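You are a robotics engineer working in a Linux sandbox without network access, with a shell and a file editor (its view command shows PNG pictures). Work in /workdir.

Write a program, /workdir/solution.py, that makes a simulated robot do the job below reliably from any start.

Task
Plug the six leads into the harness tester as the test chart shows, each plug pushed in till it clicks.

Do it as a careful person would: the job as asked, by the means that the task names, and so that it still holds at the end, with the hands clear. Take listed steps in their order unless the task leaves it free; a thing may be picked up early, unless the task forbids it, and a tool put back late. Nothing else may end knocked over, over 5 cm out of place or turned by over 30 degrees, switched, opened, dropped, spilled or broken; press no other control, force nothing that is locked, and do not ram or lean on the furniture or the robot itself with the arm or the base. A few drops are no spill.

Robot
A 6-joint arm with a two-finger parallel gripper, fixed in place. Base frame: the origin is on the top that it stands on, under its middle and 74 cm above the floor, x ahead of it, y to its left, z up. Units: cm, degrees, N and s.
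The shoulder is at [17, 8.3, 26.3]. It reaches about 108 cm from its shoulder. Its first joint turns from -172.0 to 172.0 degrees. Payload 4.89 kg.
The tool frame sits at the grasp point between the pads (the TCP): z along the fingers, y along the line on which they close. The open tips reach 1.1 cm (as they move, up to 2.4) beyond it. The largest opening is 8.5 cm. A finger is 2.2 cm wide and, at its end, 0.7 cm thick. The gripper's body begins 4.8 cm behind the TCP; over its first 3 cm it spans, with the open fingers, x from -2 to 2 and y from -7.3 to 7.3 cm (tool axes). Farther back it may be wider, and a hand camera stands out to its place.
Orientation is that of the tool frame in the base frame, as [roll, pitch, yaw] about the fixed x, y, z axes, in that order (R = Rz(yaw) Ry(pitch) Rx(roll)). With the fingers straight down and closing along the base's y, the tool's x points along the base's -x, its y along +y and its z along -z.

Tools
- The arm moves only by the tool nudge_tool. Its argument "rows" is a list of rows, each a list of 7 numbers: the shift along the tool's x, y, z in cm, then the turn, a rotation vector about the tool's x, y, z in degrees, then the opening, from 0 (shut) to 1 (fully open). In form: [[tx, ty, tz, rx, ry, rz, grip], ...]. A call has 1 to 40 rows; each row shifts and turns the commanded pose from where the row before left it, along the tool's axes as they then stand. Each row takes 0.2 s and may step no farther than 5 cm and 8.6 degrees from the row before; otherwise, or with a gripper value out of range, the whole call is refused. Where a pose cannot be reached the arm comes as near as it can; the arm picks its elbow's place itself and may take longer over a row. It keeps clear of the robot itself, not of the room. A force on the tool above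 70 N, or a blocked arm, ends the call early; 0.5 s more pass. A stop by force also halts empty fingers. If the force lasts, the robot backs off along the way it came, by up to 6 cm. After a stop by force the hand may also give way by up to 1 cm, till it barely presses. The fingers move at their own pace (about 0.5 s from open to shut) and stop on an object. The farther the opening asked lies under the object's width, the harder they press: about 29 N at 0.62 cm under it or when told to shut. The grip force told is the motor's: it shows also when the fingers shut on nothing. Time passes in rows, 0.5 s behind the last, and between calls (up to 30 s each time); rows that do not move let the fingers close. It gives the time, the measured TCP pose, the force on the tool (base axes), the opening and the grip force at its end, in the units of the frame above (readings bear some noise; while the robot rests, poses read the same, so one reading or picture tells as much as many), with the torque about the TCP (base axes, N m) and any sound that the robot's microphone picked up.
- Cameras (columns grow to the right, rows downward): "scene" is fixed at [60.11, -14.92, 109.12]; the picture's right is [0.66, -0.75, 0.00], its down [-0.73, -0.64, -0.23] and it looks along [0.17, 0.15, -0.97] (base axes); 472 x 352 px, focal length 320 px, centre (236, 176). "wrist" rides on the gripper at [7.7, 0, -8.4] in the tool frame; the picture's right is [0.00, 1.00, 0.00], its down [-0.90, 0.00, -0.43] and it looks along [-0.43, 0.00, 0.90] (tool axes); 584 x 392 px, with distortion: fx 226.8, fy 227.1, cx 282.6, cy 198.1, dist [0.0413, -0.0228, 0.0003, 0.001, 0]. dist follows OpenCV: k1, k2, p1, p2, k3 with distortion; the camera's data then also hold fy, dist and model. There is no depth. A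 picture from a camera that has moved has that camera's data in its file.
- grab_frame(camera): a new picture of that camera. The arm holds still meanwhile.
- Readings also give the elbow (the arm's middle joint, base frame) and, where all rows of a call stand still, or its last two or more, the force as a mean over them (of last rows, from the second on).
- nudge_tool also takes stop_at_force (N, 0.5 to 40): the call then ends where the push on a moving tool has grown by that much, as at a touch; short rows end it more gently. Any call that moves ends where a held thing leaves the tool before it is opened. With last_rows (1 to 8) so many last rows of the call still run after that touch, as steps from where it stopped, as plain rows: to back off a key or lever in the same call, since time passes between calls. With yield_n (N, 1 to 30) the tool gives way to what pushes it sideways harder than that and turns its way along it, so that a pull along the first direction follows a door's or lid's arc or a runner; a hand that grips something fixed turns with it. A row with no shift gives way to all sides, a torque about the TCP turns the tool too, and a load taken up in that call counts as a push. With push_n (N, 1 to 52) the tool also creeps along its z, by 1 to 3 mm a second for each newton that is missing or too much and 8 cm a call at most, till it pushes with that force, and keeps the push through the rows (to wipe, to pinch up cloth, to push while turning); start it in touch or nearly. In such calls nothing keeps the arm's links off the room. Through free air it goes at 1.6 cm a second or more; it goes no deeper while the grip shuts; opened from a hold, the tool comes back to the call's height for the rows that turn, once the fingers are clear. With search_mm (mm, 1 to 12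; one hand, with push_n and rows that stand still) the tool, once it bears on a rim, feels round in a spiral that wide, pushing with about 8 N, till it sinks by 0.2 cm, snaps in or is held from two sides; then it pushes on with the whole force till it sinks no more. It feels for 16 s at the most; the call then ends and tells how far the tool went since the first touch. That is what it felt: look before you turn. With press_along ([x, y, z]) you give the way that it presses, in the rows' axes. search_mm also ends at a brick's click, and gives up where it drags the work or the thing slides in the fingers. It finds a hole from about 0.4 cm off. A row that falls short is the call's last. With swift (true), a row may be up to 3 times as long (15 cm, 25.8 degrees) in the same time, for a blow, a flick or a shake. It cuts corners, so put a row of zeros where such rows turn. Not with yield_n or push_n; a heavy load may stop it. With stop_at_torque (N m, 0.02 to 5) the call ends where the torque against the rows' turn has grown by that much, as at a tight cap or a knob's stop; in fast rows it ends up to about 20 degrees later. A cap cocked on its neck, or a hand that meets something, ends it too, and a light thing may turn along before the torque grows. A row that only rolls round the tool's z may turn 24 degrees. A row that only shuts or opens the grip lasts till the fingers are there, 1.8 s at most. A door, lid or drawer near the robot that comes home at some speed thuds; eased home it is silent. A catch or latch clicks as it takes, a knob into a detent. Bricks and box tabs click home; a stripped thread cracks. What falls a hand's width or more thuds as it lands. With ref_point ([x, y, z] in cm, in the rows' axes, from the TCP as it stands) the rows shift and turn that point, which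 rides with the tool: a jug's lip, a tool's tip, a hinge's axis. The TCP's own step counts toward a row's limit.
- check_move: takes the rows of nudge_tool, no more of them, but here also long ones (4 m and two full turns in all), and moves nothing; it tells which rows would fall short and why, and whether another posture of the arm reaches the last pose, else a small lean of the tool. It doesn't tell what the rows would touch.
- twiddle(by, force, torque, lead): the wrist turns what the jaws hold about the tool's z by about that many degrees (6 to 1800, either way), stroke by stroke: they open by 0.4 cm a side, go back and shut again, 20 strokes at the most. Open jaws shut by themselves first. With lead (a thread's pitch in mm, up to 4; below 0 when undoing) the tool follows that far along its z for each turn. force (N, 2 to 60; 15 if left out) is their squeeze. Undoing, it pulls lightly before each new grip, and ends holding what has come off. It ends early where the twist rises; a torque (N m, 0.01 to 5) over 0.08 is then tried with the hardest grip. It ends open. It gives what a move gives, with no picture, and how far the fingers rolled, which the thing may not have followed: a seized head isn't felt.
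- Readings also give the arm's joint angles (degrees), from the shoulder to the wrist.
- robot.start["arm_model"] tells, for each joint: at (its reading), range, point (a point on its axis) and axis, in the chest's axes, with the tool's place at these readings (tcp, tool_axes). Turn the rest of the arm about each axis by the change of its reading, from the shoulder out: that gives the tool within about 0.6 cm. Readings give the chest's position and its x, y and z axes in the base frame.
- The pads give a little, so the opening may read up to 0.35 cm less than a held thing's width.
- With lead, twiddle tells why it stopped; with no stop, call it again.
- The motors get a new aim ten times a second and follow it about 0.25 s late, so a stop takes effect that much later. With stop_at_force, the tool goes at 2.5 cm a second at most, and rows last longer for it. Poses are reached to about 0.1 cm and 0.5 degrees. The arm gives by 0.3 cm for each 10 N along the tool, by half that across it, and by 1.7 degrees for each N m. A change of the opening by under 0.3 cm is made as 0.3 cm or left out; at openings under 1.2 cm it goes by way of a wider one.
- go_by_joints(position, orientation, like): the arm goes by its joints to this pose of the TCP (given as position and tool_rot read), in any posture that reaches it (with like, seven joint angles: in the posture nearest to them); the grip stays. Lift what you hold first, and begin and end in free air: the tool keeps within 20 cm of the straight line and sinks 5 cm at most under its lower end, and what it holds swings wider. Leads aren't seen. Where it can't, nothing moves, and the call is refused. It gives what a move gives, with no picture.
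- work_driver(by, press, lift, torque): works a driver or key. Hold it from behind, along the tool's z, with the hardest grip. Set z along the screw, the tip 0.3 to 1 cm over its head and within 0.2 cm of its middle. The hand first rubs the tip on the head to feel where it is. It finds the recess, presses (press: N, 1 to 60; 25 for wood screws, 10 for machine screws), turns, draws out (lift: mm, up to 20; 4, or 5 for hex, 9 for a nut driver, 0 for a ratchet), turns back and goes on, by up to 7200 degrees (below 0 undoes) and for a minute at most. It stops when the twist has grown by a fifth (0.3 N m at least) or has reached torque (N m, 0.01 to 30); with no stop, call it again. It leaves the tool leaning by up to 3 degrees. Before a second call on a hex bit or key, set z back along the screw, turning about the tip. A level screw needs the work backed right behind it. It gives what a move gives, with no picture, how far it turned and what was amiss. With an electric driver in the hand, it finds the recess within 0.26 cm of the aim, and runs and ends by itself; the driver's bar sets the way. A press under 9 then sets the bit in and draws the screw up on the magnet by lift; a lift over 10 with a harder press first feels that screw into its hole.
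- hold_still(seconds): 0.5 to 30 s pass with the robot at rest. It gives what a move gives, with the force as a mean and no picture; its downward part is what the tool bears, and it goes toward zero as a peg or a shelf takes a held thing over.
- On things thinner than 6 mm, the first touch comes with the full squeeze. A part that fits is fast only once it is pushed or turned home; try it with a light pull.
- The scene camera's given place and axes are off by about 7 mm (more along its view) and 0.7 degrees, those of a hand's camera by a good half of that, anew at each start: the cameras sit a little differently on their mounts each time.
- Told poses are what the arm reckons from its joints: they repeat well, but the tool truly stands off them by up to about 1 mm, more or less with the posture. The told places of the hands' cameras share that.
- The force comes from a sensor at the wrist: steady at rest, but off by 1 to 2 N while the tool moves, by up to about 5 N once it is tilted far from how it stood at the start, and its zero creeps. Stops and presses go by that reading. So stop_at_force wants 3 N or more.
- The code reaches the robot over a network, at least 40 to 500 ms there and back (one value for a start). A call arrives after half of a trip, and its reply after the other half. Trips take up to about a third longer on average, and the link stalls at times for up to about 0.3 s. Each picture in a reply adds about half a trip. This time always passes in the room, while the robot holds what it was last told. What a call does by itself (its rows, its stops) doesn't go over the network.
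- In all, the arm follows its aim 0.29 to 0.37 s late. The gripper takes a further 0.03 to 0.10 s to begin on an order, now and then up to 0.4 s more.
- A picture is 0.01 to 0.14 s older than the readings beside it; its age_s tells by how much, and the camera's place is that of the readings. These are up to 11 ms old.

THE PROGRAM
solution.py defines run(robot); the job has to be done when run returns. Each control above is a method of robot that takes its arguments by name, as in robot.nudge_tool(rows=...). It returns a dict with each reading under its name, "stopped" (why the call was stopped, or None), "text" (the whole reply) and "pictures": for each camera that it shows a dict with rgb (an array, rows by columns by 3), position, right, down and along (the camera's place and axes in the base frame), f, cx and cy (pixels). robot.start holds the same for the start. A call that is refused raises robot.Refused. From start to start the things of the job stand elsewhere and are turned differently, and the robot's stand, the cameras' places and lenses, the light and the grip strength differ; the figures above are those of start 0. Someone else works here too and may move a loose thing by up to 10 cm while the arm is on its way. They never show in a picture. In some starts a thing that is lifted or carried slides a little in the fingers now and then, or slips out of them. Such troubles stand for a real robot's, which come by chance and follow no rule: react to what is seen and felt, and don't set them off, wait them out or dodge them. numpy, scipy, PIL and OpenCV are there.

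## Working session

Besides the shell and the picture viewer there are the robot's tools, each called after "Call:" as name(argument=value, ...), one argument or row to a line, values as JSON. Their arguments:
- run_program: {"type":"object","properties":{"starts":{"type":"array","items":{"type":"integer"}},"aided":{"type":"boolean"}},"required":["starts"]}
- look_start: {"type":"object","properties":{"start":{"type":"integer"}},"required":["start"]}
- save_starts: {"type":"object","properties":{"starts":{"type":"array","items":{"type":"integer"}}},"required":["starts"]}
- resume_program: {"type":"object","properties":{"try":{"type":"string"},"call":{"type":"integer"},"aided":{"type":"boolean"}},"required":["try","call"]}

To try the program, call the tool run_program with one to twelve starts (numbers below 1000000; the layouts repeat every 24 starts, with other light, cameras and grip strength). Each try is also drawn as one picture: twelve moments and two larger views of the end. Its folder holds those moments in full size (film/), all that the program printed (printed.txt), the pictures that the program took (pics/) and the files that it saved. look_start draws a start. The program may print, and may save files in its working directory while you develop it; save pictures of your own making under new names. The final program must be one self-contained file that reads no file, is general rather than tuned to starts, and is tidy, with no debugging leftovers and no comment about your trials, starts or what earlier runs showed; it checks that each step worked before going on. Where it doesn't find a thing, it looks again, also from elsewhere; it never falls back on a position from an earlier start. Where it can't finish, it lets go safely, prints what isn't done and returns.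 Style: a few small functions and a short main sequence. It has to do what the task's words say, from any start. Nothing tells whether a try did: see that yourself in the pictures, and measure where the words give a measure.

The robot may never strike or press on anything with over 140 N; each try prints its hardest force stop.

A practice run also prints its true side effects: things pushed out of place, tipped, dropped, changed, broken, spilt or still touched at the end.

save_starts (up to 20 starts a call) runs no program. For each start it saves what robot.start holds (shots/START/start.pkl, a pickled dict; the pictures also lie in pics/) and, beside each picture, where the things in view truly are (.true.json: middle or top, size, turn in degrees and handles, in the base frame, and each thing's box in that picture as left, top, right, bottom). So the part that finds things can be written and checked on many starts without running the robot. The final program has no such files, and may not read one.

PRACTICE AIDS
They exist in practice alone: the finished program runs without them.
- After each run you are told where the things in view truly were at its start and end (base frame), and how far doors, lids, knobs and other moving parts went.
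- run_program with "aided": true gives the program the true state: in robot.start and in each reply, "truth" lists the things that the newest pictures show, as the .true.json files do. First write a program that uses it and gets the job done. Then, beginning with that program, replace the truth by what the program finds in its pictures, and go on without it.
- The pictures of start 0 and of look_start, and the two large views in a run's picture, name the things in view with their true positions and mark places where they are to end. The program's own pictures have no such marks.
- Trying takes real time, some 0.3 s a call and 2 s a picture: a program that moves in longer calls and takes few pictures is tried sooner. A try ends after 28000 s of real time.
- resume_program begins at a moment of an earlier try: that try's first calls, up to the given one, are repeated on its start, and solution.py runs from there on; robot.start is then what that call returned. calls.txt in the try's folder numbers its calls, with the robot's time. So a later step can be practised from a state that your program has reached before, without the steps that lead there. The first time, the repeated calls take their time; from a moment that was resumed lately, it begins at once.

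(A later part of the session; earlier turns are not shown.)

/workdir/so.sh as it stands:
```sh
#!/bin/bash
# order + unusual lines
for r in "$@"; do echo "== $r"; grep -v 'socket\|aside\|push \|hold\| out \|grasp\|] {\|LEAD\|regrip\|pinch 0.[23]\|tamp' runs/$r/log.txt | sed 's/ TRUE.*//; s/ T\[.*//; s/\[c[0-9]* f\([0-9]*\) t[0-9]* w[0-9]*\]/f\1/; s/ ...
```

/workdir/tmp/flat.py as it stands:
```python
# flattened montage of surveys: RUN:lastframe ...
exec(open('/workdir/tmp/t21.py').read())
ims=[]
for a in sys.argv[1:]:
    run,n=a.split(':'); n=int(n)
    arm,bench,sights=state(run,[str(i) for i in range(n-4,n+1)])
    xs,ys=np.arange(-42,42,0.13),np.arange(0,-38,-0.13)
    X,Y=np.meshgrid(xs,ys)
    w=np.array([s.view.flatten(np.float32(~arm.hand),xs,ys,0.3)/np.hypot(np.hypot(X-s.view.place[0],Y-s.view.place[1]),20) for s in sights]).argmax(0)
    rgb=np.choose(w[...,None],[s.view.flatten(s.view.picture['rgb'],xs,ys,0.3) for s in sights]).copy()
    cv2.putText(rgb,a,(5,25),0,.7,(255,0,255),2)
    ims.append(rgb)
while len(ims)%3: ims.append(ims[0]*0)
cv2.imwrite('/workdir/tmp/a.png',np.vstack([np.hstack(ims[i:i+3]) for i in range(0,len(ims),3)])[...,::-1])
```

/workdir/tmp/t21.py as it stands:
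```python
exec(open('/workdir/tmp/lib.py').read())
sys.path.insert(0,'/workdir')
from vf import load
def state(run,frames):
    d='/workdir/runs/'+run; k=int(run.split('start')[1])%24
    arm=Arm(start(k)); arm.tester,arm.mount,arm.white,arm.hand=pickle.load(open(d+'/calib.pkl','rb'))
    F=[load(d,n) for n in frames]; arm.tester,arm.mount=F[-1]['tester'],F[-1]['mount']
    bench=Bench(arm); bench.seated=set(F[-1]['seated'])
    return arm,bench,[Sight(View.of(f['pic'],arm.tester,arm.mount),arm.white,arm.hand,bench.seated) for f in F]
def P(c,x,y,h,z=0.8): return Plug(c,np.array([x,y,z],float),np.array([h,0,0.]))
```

Call:
run_program(
  starts=[419,443,467,418,442,412,436,410,415,416,423,425],
  aided=true,
)

```text
start 419: the program ran to its end; ended at 1135 s after 541 calls; force stops 0; side effects: none; picture: runs/054_start419/film.png
truly, at the start (base frame, cm): red lead middle [82.1, 2.3, 0.3]; red plug middle [81.0, 14.6, 0.8], turned -8.0 degrees; red plug middle [86.5, 13.9, 0.8], turned -8.0 degrees; blue lead middle [40.4, 0.8, 0.3]; blue plug middle [39.3, 13.2, 0.8], turned -8.0 degrees; blue plug middle [44.8, 12.4, 0.8], turned -8.0 degrees; yellow lead middle [99.4, -7.0, 0.5]; yellow plug middle [103.2, 4.4, 0.8], turned -38.0 degrees; yellow plug middle [109.0, 1.6, 0.8], turned -33.0 degrees; white lead middle [56.0, -1.6, 0.3]; white plug middle [52.6, 10.3, 0.8], turned 3.0 degrees; white plug middle [58.2, 10.6, 0.8], turned 3.0 degrees; orange lead middle [69.2, 0.4, 0.3]; orange plug middle [65.6, 12.3, 0.8], turned 4.0 degrees; orange plug middle [71.2, 12.6, 0.8], turned 4.0 degrees; black lead middle [98.4, -7.6, 0.5]
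truly, at the end (base frame, cm): red lead middle [67.7, 9.8, 2.9]; red plug middle [51.5, 18.1, 4.6], turned 0.0 degrees; red plug middle [83.7, 18.1, 4.6], turned 0.0 degrees; blue lead middle [67.8, 7.7, 2.6]; blue plug middle [55.7, 18.1, 4.6], turned 0.0 degrees; blue plug middle [79.5, 18.1, 4.6], turned 0.0 degrees; yellow lead middle [75.9, 11.8, 3.3]; yellow plug middle [59.9, 18.1, 4.6], turned -179.0 degrees; yellow plug middle [92.1, 18.1, 4.6], turned 180.0 degrees; white lead middle [80.2, 9.7, 3.3]; white plug middle [64.1, 18.1, 4.6], turned 0.0 degrees; white plug middle [96.3, 18.1, 4.6], turned 0.0 degrees; orange lead middle [84.4, 10.1, 2.3]; orange plug middle [68.3, 18.1, 4.6], turned 1.0 degrees; orange plug middle [100.5, 18.1, 4.6], turned 0.0 degrees; black lead middle [80.2, 8.1, 2.7]
All twelve plugs have clicked in and sit as the chart shows.

start 443: the program crashed; ended at 3801 s after 2874 calls; force stops 0; side effects: ht yellow a on the floor; ht yellow b on the floor; picture: runs/054_start443/film.png
truly, at the start (base frame, cm): red lead middle [82.1, 2.3, 0.3]; red plug middle [81.0, 14.6, 0.8], turned -8.0 degrees; red plug middle [86.5, 13.8, 0.8], turned -8.0 degrees; blue lead middle [40.4, 0.8, 0.3]; blue plug middle [39.3, 13.2, 0.8], turned -8.0 degrees; blue plug middle [44.8, 12.4, 0.8], turned -8.0 degrees; yellow lead middle [99.4, -7.0, 0.5]; yellow plug middle [103.2, 4.4, 0.8], turned -38.0 degrees; yellow plug middle [109.0, 1.6, 0.8], turned -33.0 degrees; white lead middle [56.0, -1.6, 0.3]; white plug middle [52.6, 10.3, 0.8], turned 3.0 degrees; white plug middle [58.2, 10.6, 0.8], turned 3.0 degrees; orange lead middle [69.2, 0.4, 0.3]; orange plug middle [65.6, 12.3, 0.8], turned 4.0 degrees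; orange plug middle [71.2, 12.6, 0.8], turned 4.0 degrees; black lead middle [98.4, -7.6, 0.5]
truly, at the end (base frame, cm): red lead middle [67.6, 9.9, 2.5]; red plug middle [83.7, 18.1, 4.6], turned -1.0 degrees; blue lead middle [67.8, 7.7, 2.6]; blue plug middle [55.7, 18.1, 4.6], turned 0.0 degrees; blue plug middle [79.5, 18.1, 4.6], turned 0.0 degrees; yellow plug middle [86.0, -15.2, -73.2], turned -41.0 degrees; yellow plug middle [83.5, -14.1, -73.1], turned -15.0 degrees; white lead middle [80.2, 9.7, 3.3]; white plug middle [64.1, 18.1, 4.6], turned 0.0 degrees; white plug middle [96.3, 18.1, 4.6], turned 0.0 degrees; orange lead middle [84.3, 10.0, 2.4]; orange plug middle [68.3, 18.1, 4.6], turned 1.0 degrees; orange plug middle [100.5, 18.1, 4.6], turned 0.0 degrees; black lead middle [80.1, 8.3, 2.7]; black plug middle [72.5, 18.1, 4.6], turned -180.0 degrees; black plug middle [87.9, 18.1, 4.6], turned 180.0 degrees
Traceback (most recent call last):
  File "solution.py", line 1644, in plug_in
    fetch_unseen(bench, colour)
    ~~~~~~~~~~~~^^^^^^^^^^^^^^^
  File "solution.py", line 1634, in fetch_unseen
    raise Trouble(f"no loose {colour} plug was found")
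<run_path>.Trouble: no loose yellow plug was found

During handling of the above exception, another exception occurred:

Traceback (most recent call last):
  File "solution.py", line 1808, in run
    plug_all(bench)
    ~~~~~~~~^^^^^^^
  File "solution.py", line 1783, in plug_all
    if not all(plug_in(bench, colour) for _ in range(2) if bench.open_sockets(colour)):
           ~~~^^^^^^^^^^^^^^^^^^^^^^^^^^^^^^^^^^^^^^^^^^^^^^^^^^^^^^^^^^^^^^^^^^^^^^^^
  File "solution.py", line 1783, in <genexpr>
    if not all(plug_in(bench, colour) for _ in range(2) if bench.open_sockets(colour)):
               ~~~~~~~^^^^^^^^^^^^^^^
  File "solution.py", line 1660, in plug_in
    check_sockets(bench, bench.open_sockets(colour))
    ~~~~~~~~~~~~~^^^^^^^^^^^^^^^^^^^^^^^^^^^^^^^^^^^
  File "solution.py", line 1472, in check_sockets
    gaps, _ = bench.look_at_sockets(names)
              ~~~~~~~~~~~~~~~~~~~~~^^^^^^^
  File "solution.py", line 871, in look_at_sockets
    sights[x] = sights.get(x) or self.look_from(np.array([x, -2.5, 19.0]), at_sockets=True)
                                 ~~~~~~~~~~~~~~^^^^^^^^^^^^^^^^^^^^^^^^^^^^^^^^^^^^^^^^^^^^
  File "solution.py", line 815, in look_from
    self.travel(pose, FULL_OPEN)
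    ~~~~~~~~~~~^^^^^^^^^^^^^^^^^
  File "solution.py", line 797, in travel
    return arm.move(*between, goal)
           ~~~~~~~~^^^^^^^^^^^^^^^^
  File "solution.py", line 231, in move
    self.reply = self.call("nudge_tool", rows=self.rows(stretch), **limit)
                 ~~~~~~~~~^^^^^^^^^^^^^^^^^^^^^^^^^^^^^^^^^^^^^^^^^^^^^^^^
  File "solution.py", line 215, in call
    reply = getattr(self.robot, control)(**arguments)
  File "solution.py", line 1729, in call
    if r.get('clock', 0) > CAP: log('CAPPED', sorted(set(COLOUR_OF) - s.bench.seated)); raise RuntimeError('cap')
                                                                                        ^^^^^^^^^^^^^^^^^^^^^^^^^
RuntimeError: cap

start 467: the program ran to its end; ended at 1395 s after 632 calls; force stops 0; side effects: none; picture: runs/054_start467/film.png
truly, at the start (base frame, cm): red lead middle [82.1, 2.3, 0.3]; red plug middle [81.0, 14.6, 0.8], turned -8.0 degrees; red plug middle [86.5, 13.9, 0.8], turned -8.0 degrees; blue lead middle [40.4, 0.8, 0.3]; blue plug middle [39.3, 13.2, 0.8], turned -8.0 degrees; blue plug middle [44.8, 12.4, 0.8], turned -8.0 degrees; yellow lead middle [99.4, -7.0, 0.5]; yellow plug middle [103.2, 4.4, 0.8], turned -38.0 degrees; yellow plug middle [109.0, 1.6, 0.8], turned -33.0 degrees; white lead middle [56.0, -1.6, 0.3]; white plug middle [52.6, 10.3, 0.8], turned 3.0 degrees; white plug middle [58.2, 10.6, 0.8], turned 3.0 degrees; orange lead middle [69.2, 0.4, 0.3]; orange plug middle [65.6, 12.3, 0.8], turned 4.0 degrees; orange plug middle [71.2, 12.6, 0.8], turned 4.0 degrees; black lead middle [98.4, -7.6, 0.5]
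truly, at the end (base frame, cm): red lead middle [67.6, 11.2, 3.2]; red plug middle [83.7, 18.1, 4.6], turned 0.0 degrees; red plug middle [51.5, 18.1, 4.6], turned 0.0 degrees; blue lead middle [67.9, 7.6, 3.0]; blue plug middle [55.7, 18.1, 4.6], turned 0.0 degrees; blue plug middle [79.5, 18.1, 4.6], turned 0.0 degrees; yellow lead middle [76.0, 9.7, 3.2]; yellow plug middle [59.9, 18.1, 4.6], turned 0.0 degrees; yellow plug middle [92.1, 18.1, 4.6], turned 0.0 degrees; white lead middle [80.1, 9.7, 3.5]; white plug middle [64.1, 18.1, 4.6], turned 0.0 degrees; white plug middle [96.3, 18.1, 4.6], turned 0.0 degrees; orange lead middle [84.4, 10.0, 2.4]; orange plug middle [68.3, 18.1, 4.6], turned 0.0 degrees; orange plug middle [100.5, 18.1, 4.6], turned 0.0 degrees; black lead middle [80.0, 8.3, 2.6]
All twelve plugs have clicked in and sit as the chart shows.

start 418: the program ran to its end; ended at 1171 s after 555 calls; force stops 0; side effects: none; picture: runs/054_start418/film.png
truly, at the start (base frame, cm): red lead middle [74.7, 4.6, 0.4]; red plug middle [77.8, 16.6, 0.8], turned -26.0 degrees; red plug middle [82.7, 14.1, 0.8], turned -28.0 degrees; blue lead middle [44.6, 2.7, 0.3]; blue plug middle [42.6, 15.0, 0.8], turned -4.0 degrees; blue plug middle [48.2, 14.6, 0.8], turned -4.0 degrees; yellow lead middle [102.3, -2.4, 0.3]; yellow plug middle [104.0, 9.9, 0.8], turned -21.0 degrees; yellow plug middle [109.2, 7.9, 0.8], turned -21.0 degrees; white lead middle [58.7, -4.3, 0.3]; white plug middle [53.3, 6.8, 0.8], turned 13.0 degrees; white plug middle [58.7, 8.1, 0.8], turned 13.0 degrees; orange lead middle [76.6, -4.3, 0.4]; orange plug middle [70.1, 6.5, 0.8], turned 21.0 degrees; orange plug middle [72.8, 6.6, 1.2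], turned 36.0 degrees; black lead middle [92.1, -2.8, 0.3]
truly, at the end (base frame, cm): red lead middle [67.7, 10.1, 2.3]; red plug middle [51.5, 18.1, 4.6], turned 0.0 degrees; red plug middle [83.7, 18.1, 4.6], turned 0.0 degrees; blue lead middle [67.6, 7.8, 2.4]; blue plug middle [55.7, 18.1, 4.6], turned 0.0 degrees; blue plug middle [79.5, 18.1, 4.6], turned 0.0 degrees; yellow lead middle [76.0, 9.6, 3.4]; yellow plug middle [59.9, 18.1, 4.6], turned 0.0 degrees; yellow plug middle [92.1, 18.1, 4.6], turned 0.0 degrees; white lead middle [80.2, 10.0, 2.5]; white plug middle [64.1, 18.1, 4.6], turned 0.0 degrees; white plug middle [96.3, 18.1, 4.6], turned 0.0 degrees; orange lead middle [84.4, 12.2, 3.4]; orange plug middle [100.5, 18.1, 4.6], turned 0.0 degrees; orange plug middle [68.3, 18.1, 4.6], turned 0.0 degrees; black lead middle [80.0, 6.9, 2.5]
All twelve plugs have clicked in and sit as the chart shows.

start 442: the program ran to its end; ended at 1293 s after 609 calls; force stops 0; side effects: none; picture: runs/054_start442/film.png
truly, at the start (base frame, cm): red lead middle [74.7, 4.6, 0.4]; blue lead middle [44.6, 2.7, 0.3]; blue plug middle [42.6, 15.0, 0.8], turned -4.0 degrees; blue plug middle [48.2, 14.6, 0.8], turned -4.0 degrees; yellow lead middle [102.3, -2.5, 0.3]; yellow plug middle [104.0, 9.8, 0.8], turned -21.0 degrees; yellow plug middle [109.2, 7.8, 0.8], turned -21.0 degrees; white lead middle [58.7, -4.3, 0.3]; white plug middle [53.3, 6.8, 0.8], turned 13.0 degrees; white plug middle [58.7, 8.1, 0.8], turned 13.0 degrees; orange lead middle [76.6, -4.4, 0.4]; orange plug middle [70.1, 6.5, 0.8], turned 21.0 degrees; orange plug middle [72.8, 6.5, 1.2], turned 36.0 degrees; black lead middle [92.1, -2.8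, 0.3]; black plug middle [93.9, 9.4, 0.8], turned 5.0 degrees; test chart middle [70.6, 42.3, 18.5], turned -1.0 degrees
truly, at the end (base frame, cm): red lead middle [66.9, 10.3, 2.7]; red plug middle [51.5, 18.1, 4.6], turned 0.0 degrees; red plug middle [83.7, 18.1, 4.6], turned 0.0 degrees; blue lead middle [67.8, 7.7, 2.5]; blue plug middle [55.7, 18.1, 4.6], turned 0.0 degrees; blue plug middle [79.5, 18.1, 4.6], turned 0.0 degrees; yellow lead middle [75.9, 9.7, 3.4]; yellow plug middle [59.9, 18.1, 4.6], turned 0.0 degrees; yellow plug middle [92.1, 18.1, 4.6], turned 0.0 degrees; white lead middle [80.1, 9.9, 3.1]; white plug middle [64.1, 18.1, 4.6], turned 0.0 degrees; white plug middle [96.3, 18.1, 4.6], turned 0.0 degrees; orange lead middle [84.3, 9.7, 3.3]; orange plug middle [100.5, 18.1, 4.6], turned 180.0 degrees; orange plug middle [68.3, 18.1, 4.6], turned -180.0 degrees; black lead middle [80.2, 6.8, 2.0]
All twelve plugs have clicked in and sit as the chart shows.

start 412: the program ran to its end; ended at 1257 s after 579 calls; force stops 0; side effects: none; picture: runs/054_start412/film.png
truly, at the start (base frame, cm): red lead middle [87.5, -4.0, 0.3]; blue lead middle [38.5, 4.5, 0.3]; blue plug middle [42.3, 16.3, 0.8], turned -31.0 degrees; blue plug middle [47.1, 13.4, 0.8], turned -31.0 degrees; yellow lead middle [103.6, 5.0, 0.3]; yellow plug middle [110.3, 15.4, 0.8], turned -19.0 degrees; white lead middle [52.9, -7.2, 0.3]; white plug middle [56.6, 4.6, 0.8], turned -30.0 degrees; white plug middle [61.4, 1.8, 0.8], turned -30.0 degrees; orange lead middle [64.5, 0.9, 0.3]; orange plug middle [59.7, 12.4, 0.8], turned -28.0 degrees; orange plug middle [64.7, 9.8, 0.8], turned -28.0 degrees; black lead middle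 [85.0, 3.7, 0.9]
truly, at the end (base frame, cm): red lead middle [69.6, 10.9, 3.5]; red plug middle [51.5, 18.1, 4.6], turned 1.0 degrees; red plug middle [83.7, 18.0, 4.6], turned 0.0 degrees; blue lead middle [67.8, 7.7, 2.7]; blue plug middle [55.7, 18.1, 4.6], turned 0.0 degrees; blue plug middle [79.5, 18.1, 4.6], turned 0.0 degrees; yellow lead middle [75.9, 9.6, 3.7]; yellow plug middle [59.9, 18.1, 4.6], turned 0.0 degrees; yellow plug middle [92.1, 18.1, 4.6], turned 0.0 degrees; white lead middle [80.4, 9.7, 3.3]; white plug middle [64.1, 18.1, 4.6], turned 0.0 degrees; white plug middle [96.3, 18.1, 4.6], turned 0.0 degrees; orange lead middle [84.2, 11.9, 3.5]; orange plug middle [68.3, 18.1, 4.6], turned 0.0 degrees; orange plug middle [100.5, 18.1, 4.6], turned 0.0 degrees; black lead middle [77.0, 7.9, 2.3]
All twelve plugs have clicked in and sit as the chart shows.

start 436: the program ran to its end; ended at 880 s after 427 calls; force stops 0; side effects: none; picture: runs/054_start436/film.png
truly, at the start (base frame, cm): red lead middle [87.5, -4.0, 0.3]; red plug middle [78.3, 4.4, 0.8], turned 35.0 degrees; red plug middle [82.9, 7.6, 0.8], turned 35.0 degrees; blue lead middle [38.5, 4.5, 0.3]; blue plug middle [42.2, 16.3, 0.8], turned -31.0 degrees; blue plug middle [47.1, 13.4, 0.8], turned -31.0 degrees; yellow lead middle [103.6, 5.0, 0.3]; yellow plug middle [105.0, 17.3, 0.8], turned -19.0 degrees; yellow plug middle [110.3, 15.4, 0.8], turned -19.0 degrees; white lead middle [52.9, -7.2, 0.3]; white plug middle [56.6, 4.6, 0.8], turned -30.0 degrees; white plug middle [61.4, 1.8, 0.8], turned -30.0 degrees; orange lead middle [64.5, 0.9, 0.3]; orange plug middle [59.7, 12.4, 0.8], turned -28.0 degrees; orange plug middle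 [64.7, 9.8, 0.8], turned -28.0 degrees; black lead middle [85.0, 3.7, 0.9]
truly, at the end (base frame, cm): red lead middle [67.6, 10.0, 2.3]; red plug middle [51.5, 18.1, 4.6], turned 0.0 degrees; red plug middle [83.7, 18.1, 4.6], turned 0.0 degrees; blue lead middle [67.8, 7.6, 3.1]; blue plug middle [55.7, 18.1, 4.6], turned 0.0 degrees; blue plug middle [79.5, 18.1, 4.6], turned 0.0 degrees; yellow lead middle [75.9, 9.6, 3.4]; yellow plug middle [59.9, 18.1, 4.6], turned 0.0 degrees; yellow plug middle [92.1, 18.1, 4.5], turned 0.0 degrees; white lead middle [80.1, 9.7, 3.6]; white plug middle [64.1, 18.1, 4.6], turned 0.0 degrees; white plug middle [96.3, 18.1, 4.6], turned 0.0 degrees; orange lead middle [84.9, 11.0, 2.6]; orange plug middle [68.3, 18.1, 4.6], turned 0.0 degrees; orange plug middle [100.5, 18.1, 4.6], turned 0.0 degrees; black lead middle [80.5, 6.7, 2.3]
All twelve plugs have clicked in and sit as the chart shows.

start 410: the program ran to its end; ended at 1148 s after 461 calls; force stops 0; side effects: none; picture: runs/054_start410/film.png
truly, at the start (base frame, cm): red lead middle [83.2, 3.5, 0.3]; red plug middle [80.1, 15.5, 0.8], turned 1.0 degrees; red plug middle [85.7, 15.7, 0.8], turned 1.0 degrees; blue lead middle [35.6, 2.6, 0.3]; blue plug middle [39.5, 14.4, 0.8], turned -31.0 degrees; blue plug middle [44.3, 11.5, 0.8], turned -31.0 degrees; yellow lead middle [97.0, -11.2, 0.3]; yellow plug middle [94.9, 1.0, 0.8], turned -3.0 degrees; yellow plug middle [100.5, 0.7, 0.8], turned -3.0 degrees; white lead middle [65.4, -7.1, 0.5]; white plug middle [57.6, 2.6, 0.8], turned 27.0 degrees; white plug middle [62.8, 5.1, 0.8], turned 25.0 degrees; orange lead middle [65.2, -3.7, 0.4]; orange plug middle [70.4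, 7.5, 0.8], turned -37.0 degrees; orange plug middle [74.9, 4.1, 0.8], turned -37.0 degrees; black lead middle [97.7, 2.7, 0.4]
truly, at the end (base frame, cm): red lead middle [67.6, 10.0, 2.4]; red plug middle [51.5, 18.1, 4.6], turned 0.0 degrees; red plug middle [83.7, 18.1, 4.6], turned 0.0 degrees; blue lead middle [67.8, 7.7, 2.6]; blue plug middle [55.7, 18.1, 4.6], turned 0.0 degrees; blue plug middle [79.5, 18.1, 4.6], turned 0.0 degrees; yellow lead middle [76.0, 9.8, 3.0]; yellow plug middle [59.9, 18.1, 4.6], turned 0.0 degrees; yellow plug middle [92.1, 18.1, 4.6], turned 0.0 degrees; white lead middle [80.2, 9.8, 3.4]; white plug middle [96.3, 18.1, 4.6], turned 180.0 degrees; white plug middle [64.1, 18.1, 4.6], turned -180.0 degrees; orange lead middle [84.4, 9.7, 3.2]; orange plug middle [68.3, 18.1, 4.6], turned 0.0 degrees; orange plug middle [100.5, 18.1, 4.6], turned 0.0 degrees; black lead middle [77.6, 7.5, 2.2]
All twelve plugs have clicked in and sit as the chart shows.

start 415: the program ran to its end; ended at 1024 s after 465 calls; force stops 0; side effects: none; picture: runs/054_start415/film.png
truly, at the start (base frame, cm): red lead middle [82.0, 0.5, 0.3]; red plug middle [82.6, 12.6, 0.8], turned -15.0 degrees; red plug middle [88.0, 11.7, 0.8], turned -17.0 degrees; blue lead middle [40.7, 0.7, 0.3]; blue plug middle [38.1, 12.8, 0.8], turned -1.0 degrees; blue plug middle [43.7, 12.7, 0.8], turned -1.0 degrees; yellow lead middle [99.2, -3.8, 0.5]; yellow plug middle [104.4, 7.4, 0.8], turned -38.0 degrees; yellow plug middle [108.8, 4.2, 0.8], turned -40.0 degrees; white lead middle [60.7, -7.1, 0.3]; white plug middle [57.9, 4.9, 0.8], turned 0.0 degrees; white plug middle [63.5, 4.9, 0.8], turned 0.0 degrees;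 orange lead middle [71.4, -5.4, 0.3]; orange plug middle [68.9, 6.8, 0.8], turned 2.0 degrees; orange plug middle [72.8, 6.5, 0.8], turned 7.0 degrees; black lead middle [103.5, -2.5, 0.4]
truly, at the end (base frame, cm): red lead middle [67.6, 10.1, 2.5]; red plug middle [51.5, 18.1, 4.6], turned 0.0 degrees; red plug middle [83.7, 18.1, 4.7], turned 0.0 degrees; blue lead middle [67.7, 7.7, 2.4]; blue plug middle [55.7, 18.1, 4.6], turned 0.0 degrees; blue plug middle [79.5, 18.1, 4.6], turned 0.0 degrees; yellow lead middle [76.1, 9.7, 3.1]; yellow plug middle [59.9, 18.1, 4.6], turned 0.0 degrees; yellow plug middle [92.1, 18.1, 4.6], turned 0.0 degrees; white lead middle [80.2, 9.8, 3.0]; white plug middle [64.1, 18.1, 4.5], turned 0.0 degrees; white plug middle [96.3, 18.1, 4.6], turned 0.0 degrees; orange lead middle [84.5, 9.7, 3.0]; orange plug middle [68.3, 18.1, 4.6], turned 0.0 degrees; orange plug middle [100.5, 18.1, 4.6], turned 0.0 degrees; black lead middle [80.2, 6.7, 1.9]
All twelve plugs have clicked in and sit as the chart shows.

start 416: the program ran to its end; ended at 865 s after 424 calls; force stops 0; side effects: none; picture: runs/054_start416/film.png
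truly, at the start (base frame, cm): red lead middle [51.9, -3.6, 0.4]; red plug middle [46.2, -14.6, 0.8], turned 139.0 degrees; red plug middle [41.9, -10.9, 0.8], turned 139.0 degrees; blue lead middle [73.7, -41.5, 0.3]; yellow lead middle [41.3, 20.7, 0.3]; yellow plug middle [37.0, 9.1, 0.8], turned 146.0 degrees; yellow plug middle [32.3, 12.2, 0.8], turned 146.0 degrees; white lead middle [74.4, -12.7, 0.4]; white plug middle [72.0, -24.9, 0.8], turned 155.0 degrees; white plug middle [66.8, -22.6, 0.9], turned 157.0 degrees; orange lead middle [62.7, -19.0, 0.3]; orange plug middle [52.7, -26.2, 0.8], turned 113.0 degrees; orange plug middle [50.5, -21.1, 0.8], turned 113.0 degrees; black lead middle [51.5, 1.1, 0.4]; black plug middle [39.6, -3.8, 0.8], turned 103.0 degrees; black plug middle [39.9, 0.7, 0.8], turned 108.0 degrees
truly, at the end (base frame, cm): red lead middle [58.2, -22.7, 2.8]; red plug middle [64.0, -40.1, 4.6], turned 135.0 degrees; red plug middle [41.2, -17.3, 4.6], turned 135.0 degrees; blue lead middle [59.8, -21.2, 2.6]; blue plug middle [61.0, -37.1, 4.6], turned 135.0 degrees; blue plug middle [44.2, -20.3, 4.6], turned 135.0 degrees; yellow lead middle [52.6, -16.8, 3.2]; yellow plug middle [58.0, -34.1, 4.6], turned 135.0 degrees; yellow plug middle [35.3, -11.4, 4.6], turned 135.0 degrees; white lead middle [49.6, -13.9, 3.3]; white plug middle [55.0, -31.2, 4.6], turned 135.0 degrees; white plug middle [32.3, -8.4, 4.6], turned 135.0 degrees; orange lead middle [46.4, -11.6, 2.5]; orange plug middle [52.1, -28.2, 4.6], turned 135.0 degrees; orange plug middle [29.3, -5.4, 4.6], turned 135.0 degrees; black lead middle [52.7, -13.3, 2.2]
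All twelve plugs have clicked in and sit as the chart shows.

start 423: the program crashed; ended at 3801 s after 1728 calls; force stops 0; side effects: none; picture: runs/054_start423/film.png
truly, at the start (base frame, cm): red lead middle [85.0, 1.0, 0.3]; red plug middle [80.5, 12.6, 0.8], turned 8.0 degrees; red plug middle [86.0, 13.4, 0.8], turned 8.0 degrees; blue lead middle [36.8, -1.7, 0.3]; blue plug middle [40.1, 10.2, 0.8], turned -29.0 degrees; blue plug middle [45.0, 7.5, 0.8], turned -29.0 degrees; yellow lead middle [105.4, 1.5, 0.4]; yellow plug middle [104.9, 13.9, 0.9], turned -8.0 degrees; yellow plug middle [110.3, 12.9, 0.8], turned -11.0 degrees; white lead middle [52.7, 0.7, 0.3]; white plug middle [52.8, 13.1, 0.8], turned -13.0 degrees; white plug middle [58.2, 11.8, 0.8], turned -13.0 degrees; orange lead middle [67.0, 1.7, 0.3]; orange plug middle [71.1, 13.4, 0.8], turned -6.0 degrees; black lead middle [100.9, 3.5, 0.5]; black plug middle [91.5, 11.6, 0.8], turned 35.0 degrees
truly, at the end (base frame, cm): red lead middle [67.8, 10.4, 2.3]; red plug middle [51.5, 18.1, 4.6], turned 1.0 degrees; red plug middle [83.7, 18.1, 4.6], turned -1.0 degrees; blue lead middle [67.6, 7.7, 2.3]; blue plug middle [55.7, 18.1, 4.6], turned 0.0 degrees; blue plug middle [79.5, 18.0, 4.5], turned -1.0 degrees; yellow lead middle [73.5, 8.8, 2.0]; yellow plug middle [59.9, 18.1, 4.6], turned 1.0 degrees; yellow plug middle [84.2, 7.9, 2.4], turned 128.0 degrees; white lead middle [80.2, 9.8, 2.7]; white plug middle [64.1, 18.1, 4.6], turned 1.0 degrees; white plug middle [96.3, 18.1, 4.6], turned -1.0 degrees; orange lead middle [84.3, 9.8, 2.6]; orange plug middle [68.3, 18.1, 4.6], turned 0.0 degrees; orange plug middle [100.5, 18.1, 4.6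], turned -1.0 degrees; black lead middle [79.1, 9.3, 2.3]
Traceback (most recent call last):
  File "solution.py", line 1808, in run
    plug_all(bench)
    ~~~~~~~~^^^^^^^
  File "solution.py", line 1783, in plug_all
    if not all(plug_in(bench, colour) for _ in range(2) if bench.open_sockets(colour)):
           ~~~^^^^^^^^^^^^^^^^^^^^^^^^^^^^^^^^^^^^^^^^^^^^^^^^^^^^^^^^^^^^^^^^^^^^^^^^
  File "solution.py", line 1783, in <genexpr>
    if not all(plug_in(bench, colour) for _ in range(2) if bench.open_sockets(colour)):
               ~~~~~~~^^^^^^^^^^^^^^^
  File "solution.py", line 1642, in plug_in
    plugs = bench.find(colour)
  File "solution.py", line 834, in find
    finds += find_plugs(self.look_from(np.array(camera, float)), colour)
                        ~~~~~~~~~~~~~~^^^^^^^^^^^^^^^^^^^^^^^^^
  File "solution.py", line 815, in look_from
    self.travel(pose, FULL_OPEN)
    ~~~~~~~~~~~^^^^^^^^^^^^^^^^^
  File "solution.py", line 797, in travel
    return arm.move(*between, goal)
           ~~~~~~~~^^^^^^^^^^^^^^^^
  File "solution.py", line 231, in move
    self.reply = self.call("nudge_tool", rows=self.rows(stretch), **limit)
                 ~~~~~~~~~^^^^^^^^^^^^^^^^^^^^^^^^^^^^^^^^^^^^^^^^^^^^^^^^
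  File "solution.py", line 215, in call
    reply = getattr(self.robot, control)(**arguments)
  File "solution.py", line 1729, in call
    if r.get('clock', 0) > CAP: log('CAPPED', sorted(set(COLOUR_OF) - s.bench.seated)); raise RuntimeError('cap')
                                                                                        ^^^^^^^^^^^^^^^^^^^^^^^^^
RuntimeError: cap

start 425: the program ran to its end; ended at 1045 s after 532 calls; force stops 0; side effects: none; picture: runs/054_start425/film.png
truly, at the start (base frame, cm): red lead middle [86.1, 0.7, 0.3]; red plug middle [78.4, 9.7, 0.8], turned 35.0 degrees; red plug middle [82.9, 13.0, 0.8], turned 36.0 degrees; blue lead middle [43.4, 2.9, 0.3]; blue plug middle [39.7, 14.7, 0.8], turned 4.0 degrees; blue plug middle [45.3, 15.1, 0.8], turned 4.0 degrees; yellow lead middle [102.2, -14.0, 0.0]; yellow plug middle [101.2, -2.4, 0.9], turned -14.0 degrees; yellow plug middle [106.0, -1.9, 0.8], turned -4.0 degrees; white lead middle [62.1, -4.4, 0.3]; white plug middle [57.4, 7.0, 0.8], turned 9.0 degrees; white plug middle [62.9, 7.9, 0.8], turned 9.0 degrees; orange lead middle [71.0, 3.7, 0.3]; orange plug middle [65.7, 15.0, 0.8], turned 12.0 degrees; orange plug middle [71.2, 16.1, 0.8], turned 12.0 degrees; black lead middle [95.2, -5.1, 0.5]
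truly, at the end (base frame, cm): red lead middle [67.5, 10.1, 2.5]; red plug middle [51.5, 18.1, 4.6], turned 0.0 degrees; red plug middle [83.7, 18.1, 4.6], turned 0.0 degrees; blue lead middle [67.7, 7.7, 2.6]; blue plug middle [55.7, 18.1, 4.6], turned 0.0 degrees; blue plug middle [79.5, 18.1, 4.6], turned 0.0 degrees; yellow lead middle [76.0, 9.8, 2.5]; yellow plug middle [60.0, 18.1, 4.6], turned 2.0 degrees; yellow plug middle [92.1, 18.1, 4.6], turned 0.0 degrees; white lead middle [80.2, 9.7, 3.3]; white plug middle [64.1, 18.1, 4.6], turned 0.0 degrees; white plug middle [96.3, 18.1, 4.6], turned 0.0 degrees; orange lead middle [84.4, 9.7, 3.2]; orange plug middle [68.3, 18.1, 4.6], turned 0.0 degrees; orange plug middle [100.5, 18.1, 4.6], turned 0.0 degrees; black lead middle [80.4, 8.2, 2.7]
All twelve plugs have clicked in and sit as the chart shows.
```

```bash
cd /workdir; mkdir -p old/v9a; cp p*.py main_a.py old/v9a; grep -c LIFT runs/054_*/log.txt | tr '\n' ' '; W=110 ./so.sh 054_start443 | head -n 24; W=100 ./so.sh 054_start423 | head -n 70
```

```text
runs/054_start410/log.txt:1 runs/054_start412/log.txt:1 runs/054_start415/log.txt:1 runs/054_start416/log.txt:0 runs/054_start418/log.txt:1 runs/054_start419/log.txt:1 runs/054_start423/log.txt:0 runs/054_start425/log.txt:0 runs/054_start436/log.txt:0 runs/054_start442/log.txt:1 runs/054_start443/log.txt:1 runs/054_start467/log.txt:1 == 054_start443
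f13 OVER [(black, yellow), (yellow, black), (yellow, black)] [(yellow, array([ 19., -28., 3]), np.float64(1.07
f13 LIFT yellow [ 19.1 -27.9 2.5] [-5 0 5] 1.07 30.7 0.36
f13 lane [ -4 -34.6 3 ] [90 0 5] 0.36
f13 [heard: thud, thud, thud]
f18 OVER [] []
f23 ORDER ora0.0 whi0.0 red1.3(drag [ 3 -21]) bla0.5 blu0.0 yel0.0
f23 hook end False p[ 4.87 -41.62 2.36] a[ -3.6 0.1 -12.2] F[-0.2 -0.5 0.4]
f28 ORDER ora0.0 whi0.0 red0.9(drag [ 3 -20]) bla0.5 blu0.0 yel0.0
f28 hook end False p[ 4.58 -40.26 2.23] a[ -4.2 0.1 -12.2] F[-0.6 -0.1 0.4]
f33 ORDER ora0.0 red0.5 bla0.4 yel0.0 whi0.6(drag [-17 -17]) blu0.0
f33 hook end False p[-19.24 -37.58 2.2 ] a[ 2.7 -0.1 -11.6] F[ 0.4 -0.3 -0.4]
f38 ORDER ora0.0 red0.5 bla0.4 yel0.0 whi0.4 blu0.0
f41 orange B6 [-4.83 -6.83] [3.9] 0.87 0.21
f46 orange A5 [ -3.79 -10.92] [64.4] 0.86 0.13
f53 ORDER red0.0 bla0.4 yel0.0 whi0.4 blu0.0
f56 red A1 [ 3.53 -18.16] [-2.1] 0.86 0.3
f61 red B2 [ 5.88 -19.07] [-74.5] 0.87 0.1
f68 ORDER bla0.0 yel0.0 whi0.0 blu0.0
f71 black B3 [ -2.44 -10.09 1.35] [ 3.1 -0 -2.6] 0.69 0.6 
f71 !fingers ran into something
f87 black B3 [ -2.37 -10.13 1.15] [ 3.7 -0 -2.9] 0.56 1.11 
f89 pull black 0.78 0.52 [] [ -2 -16.5 2.8] [12 0 5] lift 0.7 by [ 2 -9.8]
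f94 black B3 [ -0.19 -19.88] [0] 0.8 0.0 
== 054_start423
f12 OVER [(yellow, black), (black, yellow)] []
f17 ORDER red0.0 yel0.4<bla bla5.1<yel ora1.0(drag [-12 -20]) whi0.4(drag [-25 -14]) blu0.0
f17 hook end False p[-25.13 -35.02 2.7 ] a[ -8.1 -0.1 -12 ] F[ 0.6 0.1 -0.4]
f22 ORDER red0.0 yel0.4<bla bla5.1<yel ora1.0(drag [-12 -20]) whi0.2 blu0.0
f22 hook end False p[ -9.85 -40.25 2.24] a[ -2.6 0.2 -11.9] F[ 0.8 -0.2 -0.5]
f27 ORDER red0.0 yel0.4<bla bla5.0<yel ora0.9(drag [-12 -19]) whi0.2 blu0.0
f27 hook end True p[ -9.67 -33.72 2.5 ] a[ -4.1 0.1 -11.8] F[ 0.7 -1.3 -0.5]
f32 ORDER red0.0 yel0.4<bla bla5.1<yel ora1.2(drag [-12 -19]) whi0.2 blu0.0
f32 hook end False p[-10.03 -40.19 2.19] a[ -3.8 -0 -11.8] F[ 0.3 -0.6 -0.4]
f37 ORDER red0.0 yel0.4<bla bla5.1<yel ora1.0 whi0.2 blu0.0
f40 red A1 [ 4.44 -6.93] [8.2] 0.85 0.25
f45 red B2 [ 1.69 -12.1] [-46.8] 0.84 0.15
f52 ORDER yel0.0<bla bla4.7<yel ora0.4 whi0.0 blu0.0
f55 yellow A3 [28.89 -5.51] [-7.6] 0.9 0.43
f62 yellow B4 [ 18.33 -14.23] [-77.8] 0.89 0.04
f69 ORDER bla0.0 ora0.0 whi0.0 blu0.0
f79 black A6 [11.23 -5.4] [-26.2] 0.8 1.83
f81 pull black nose 2.06 0.28 [] [11.2 -5.3 2.8] [-12 0 22] lift 0.3 by [4.5 0 ]
f81 pinch 1.93
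f81 pull stopped p[15.76 -5.26 3.14] a[-46.2 -0.1 21.9] F[-3.1 0.3 -1.1]
f84 black A6 [13.81 -5.4] [-42.2] 0.8 1.75
f86 pull black nose 3.05 0.91 [black] [17.9 -7.8 2.6] [103] lift 0.3 by [ 2.9 -4.4]
f86 pinch 1.4
f89 black A6 [13.91 -5.24] [-33.4] 0.82 0.98
f91 failed the did not enter A6
f91 lay down [13.9 -5.2 0.8] [-34] 0
f91 !did not enter A6
f98 black A6 [14.18 -5.03] [-45.2] 0.74 1.14
f98 [heard: pop]
f110 black B3 [ 14.67 -12.28] [-82.6] 0.72 0.39
f111 !another lead is between the fingers with the black plug
f125 black B3 [ 14.74 -12.03] [-83.9] 0.65 0.42
f127 pull black nose 0.46 0.2 [] [ 16.9 -11.8 2.8] [-84 0 12] lift 0.3 by [6 0.6]
f127 pinch 1.4
f130 black B3 [ 17.74 -10.62] [-84.5] 0.82 1.01
f132 pull black nose 0.84 0.29 [yellow] [19.7 -9.9 2.8] [-71 0 12] lift 0.3 by [3.8 2.8]
f132 pinch 1.44
f135 black B3 [18.93 -7.74] [-74.1] 0.85 0.23
f142 ORDER yel0.0 ora0.4 whi0.0 blu0.0
f145 yellow B4 [ 9.02 -2.74 1.28] [ 20.1 -0 -15.5] 0.6 None
f147 pull yellow 2.02 0.59 [] [ 7.8 -10 2.8] [-60 0 5] lift 0.7 by [ 6 -16.4]
f147 pull stopped p[ 8.11 -10.86 3.55] a[-60.4 0.2 4.9] F[-0.2 1.3 -1.6]
f150 yellow B4 [ 9.24 -3.04 1.3 ] [ 15 0 -15.8] 0.63 None
f152 pull yellow 1.94 0.56 [] [ 8.9 -9.6 2.8] [-48 0 5] lift 0.7 by [ 5.2 -13.7]
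f152 pull stopped p[ 8.97 -9.89 3.51] a[-48.2 0.1 4.8] F[-0.4 0.7 -1.4]
f155 yellow B4 [ 9.21 -2.96 1.24] [ 14.3 -0 -14.5] 0.58 None
f157 pull yellow 2.04 0.67 [] [ 7.8 -10 2.8] [-35 0 5] lift 0.7 by [ 4.9 -13.6]
f157 pull stopped p[ 8.11 -10.56 3.56] a[-35.1 0.2 4.8] F[-0 1.5 -1.4]
f166 yellow B4 [ 6.88 -2.79 1.65] [30.5 0 -5.2] 0.44 None
f168 pull yellow 2.42 0.59 [] [ 5 -11.7 2.7] [-28 0 25] lift 0.7 by [ 4.6 -17.6]
f168 pinch 0.49
f168 pull stopped p[ 5.4 -12.84 3.41] a[-28.6 0.2 25 ] F[ 0.7 1.2 -1.1]
f180 yellow B4 [ 5.72 -2.52 1.25] [ 39.9 -0 -18.2] 0.62 None
f182 pull yellow 2.45 0.54 [] [ 1.5 -15.4 2.5] [-23 0 5] lift 0.7 by [ 1.3 -5.4]
f182 pinch 0.49
f182 pull stopped p[ 1.82 -16.81 3.24] a[-22.9 0 5.2] F[ 1 0.8 -1 ]
f194 yellow B4 [ 5.46 -2.66 1.25] [ 38.1 -0 -18.6] 0.73 None
f196 pull yellow 3.02 0.68 [] [ 1.4 -15.9 2.5] [-21 0 45] lift 0.7 by [ 10.8 -13.8]
f196 pinch 0.56
f196 !yellow lead was not gripped alone
f201 yellow B4 [ 5.2 -2.31 1.2 ] [ 34.1 -0 -17.8] 0.71 None
f203 pull yellow 2.62 0.61 [] [ 1.8 -14.8 2.5] [113 0 5] lift 0.7 by [ 7.8 -15.9]
f203 pinch 0.52
f203 pull stopped p[ 2.51 -15.91 3.27] a[113 -0.1 5 ] F[ 1.3 1.4 -1.3]
f215 yellow B4 [ 5.38 -2.89 1.2 ] [ 40.5 -0 -17.9] 0.79 None
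f217 pull yellow 3.14 0.6 [] [ -0.8 -17.5 2.5] [104 0 5] lift 0.7 by [ -0.8 -10.6]
f217 pull stopped p[ -1.14 -20.77 3.2 ] a[103.6 0.1 5 ] F[-1.3 -0.1 -0.8]
f220 yellow B4 [ 4.04 -4.36 1.2 ] [ 42.8 -0 -19.3] 0.91 1.73
f222 lay down [-9.6 -8.9 0.8] [90] 0
```

```bash
cd /workdir && grep -n "thud" -B6 -A3 runs/054_start443/calls.txt | cut -c1-200 | head -30; sed -n 1,8p runs/054_start443/log.txt | cut -c1-200; A=""; for k in 419 443 467 418 442 412 410 415; do n=$(grep OVER runs/054_start$k/log.txt | tail -1 | awk '{print substr($2,2)}'); A="$A 054_start$k:$n"; echo $k $(grep -E 'LIFT|lane ' runs/054_start$k/log.txt | sed -E 's/^\[c[0-9]+ (f[0-9]+)[^]]*\]/\1/' | tr -s ' ' | cut -c1-70 | tr '\n' '|'); done;  python tmp/flat.py $A 054_start423:69
```

```text
[c33 f13 t41 w69] OVER [('black', 'yellow'), ('yellow', 'black'), ('yellow', 'black')] [('yellow', array([ 19., -28.,   3.]), np.float64(1.07)), ('yellow', array([ 23., -32.,   3.]), np.float64(1.52))
[c37 f13 t55 w73] LIFT yellow [ 19.1 -27.9   2.5] [-5.  0.  5.] 1.07 30.7 0.36
[c39 f13 t72 w93] lane [ -4.  -34.6   3. ] [90  0  5] 0.36
[c44 f13 t103 w132]    ['heard: thud, thud, thud']
[c54 f18 t118 w171] OVER [] []
[c64 f23 t134 w220] {'red': [(5, -5, -8), (10, -6, -7)], 'blue': [(-37, -6, -8), (-31, -7, -8)], 'yellow': [], 'white': [(-23, -9, 3), (-18, -9, 3)], 'orange': [(-10, -7, 4), (-5, -7, 4)], 'black': [(
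[c64 f23 t134 w220] ORDER ora0.0 whi0.0 red1.3(drag [  3. -21.]) bla0.5 blu0.0 yel0.0
[c70 f23 t159 w229] hook end False p[  4.87 -41.62   2.36] a[ -3.6   0.1 -12.2] F[-0.2 -0.5  0.4] T[ 0.12 -0.01  0.01] w3.41 [] [  4.9 -41.7   2.2]
419 f17 LIFT yellow [ 16.5 -32.3 2.5] [-43. 0. 45.] 0.95 25.7 0.32|f17 lane [ -4. -30.1 3. ] [90 0 30] 0.32|
443 f13 LIFT yellow [ 19.1 -27.9 2.5] [-5. 0. 5.] 1.07 30.7 0.36|f13 lane [ -4. -34.6 3. ] [90 0 5] 0.36|
467 f12 LIFT yellow [ 17.4 -31.4 2.5] [7. 0. 5.] 0.83 26.8 0.36|f12 lane [ -4. -31.1 3. ] [90 0 5] 0.32|
418 f12 LIFT orange [ 5.7 -29.3 2.5] [11. 0. 5.] 0.54 26.8 0.33|f12 lane [ -8. -31.2 3. ] [90 0 5] 0.33|
442 f12 LIFT orange [ 5.5 -28.4 2.5] [16. 0. 5.] 0.56 27.8 0.36|f12 lane [ -8. -32. 3.] [90 0 5] 0.36|
412 f12 LIFT red [ 14.4 -31.3 2.5] [83. 0. 5.] 0.96 25.8 0.37|f12 lane [ 5. -30.2 3. ] [90 0 5] 0.37|
410 f12 LIFT white [ -5.2 -31.9 2.5] [13. 0. 5.] 0.6 26.6 0.32|f12 lane [-23. -31. 3.] [90 0 5] 0.32|
415 f12 LIFT yellow [ 16.8 -28.4 2.5] [15. 0. 5.] 0.61 25.9 0.36|f12 lane [-25. -30.3 3. ] [90 0 5] 0.32|
```

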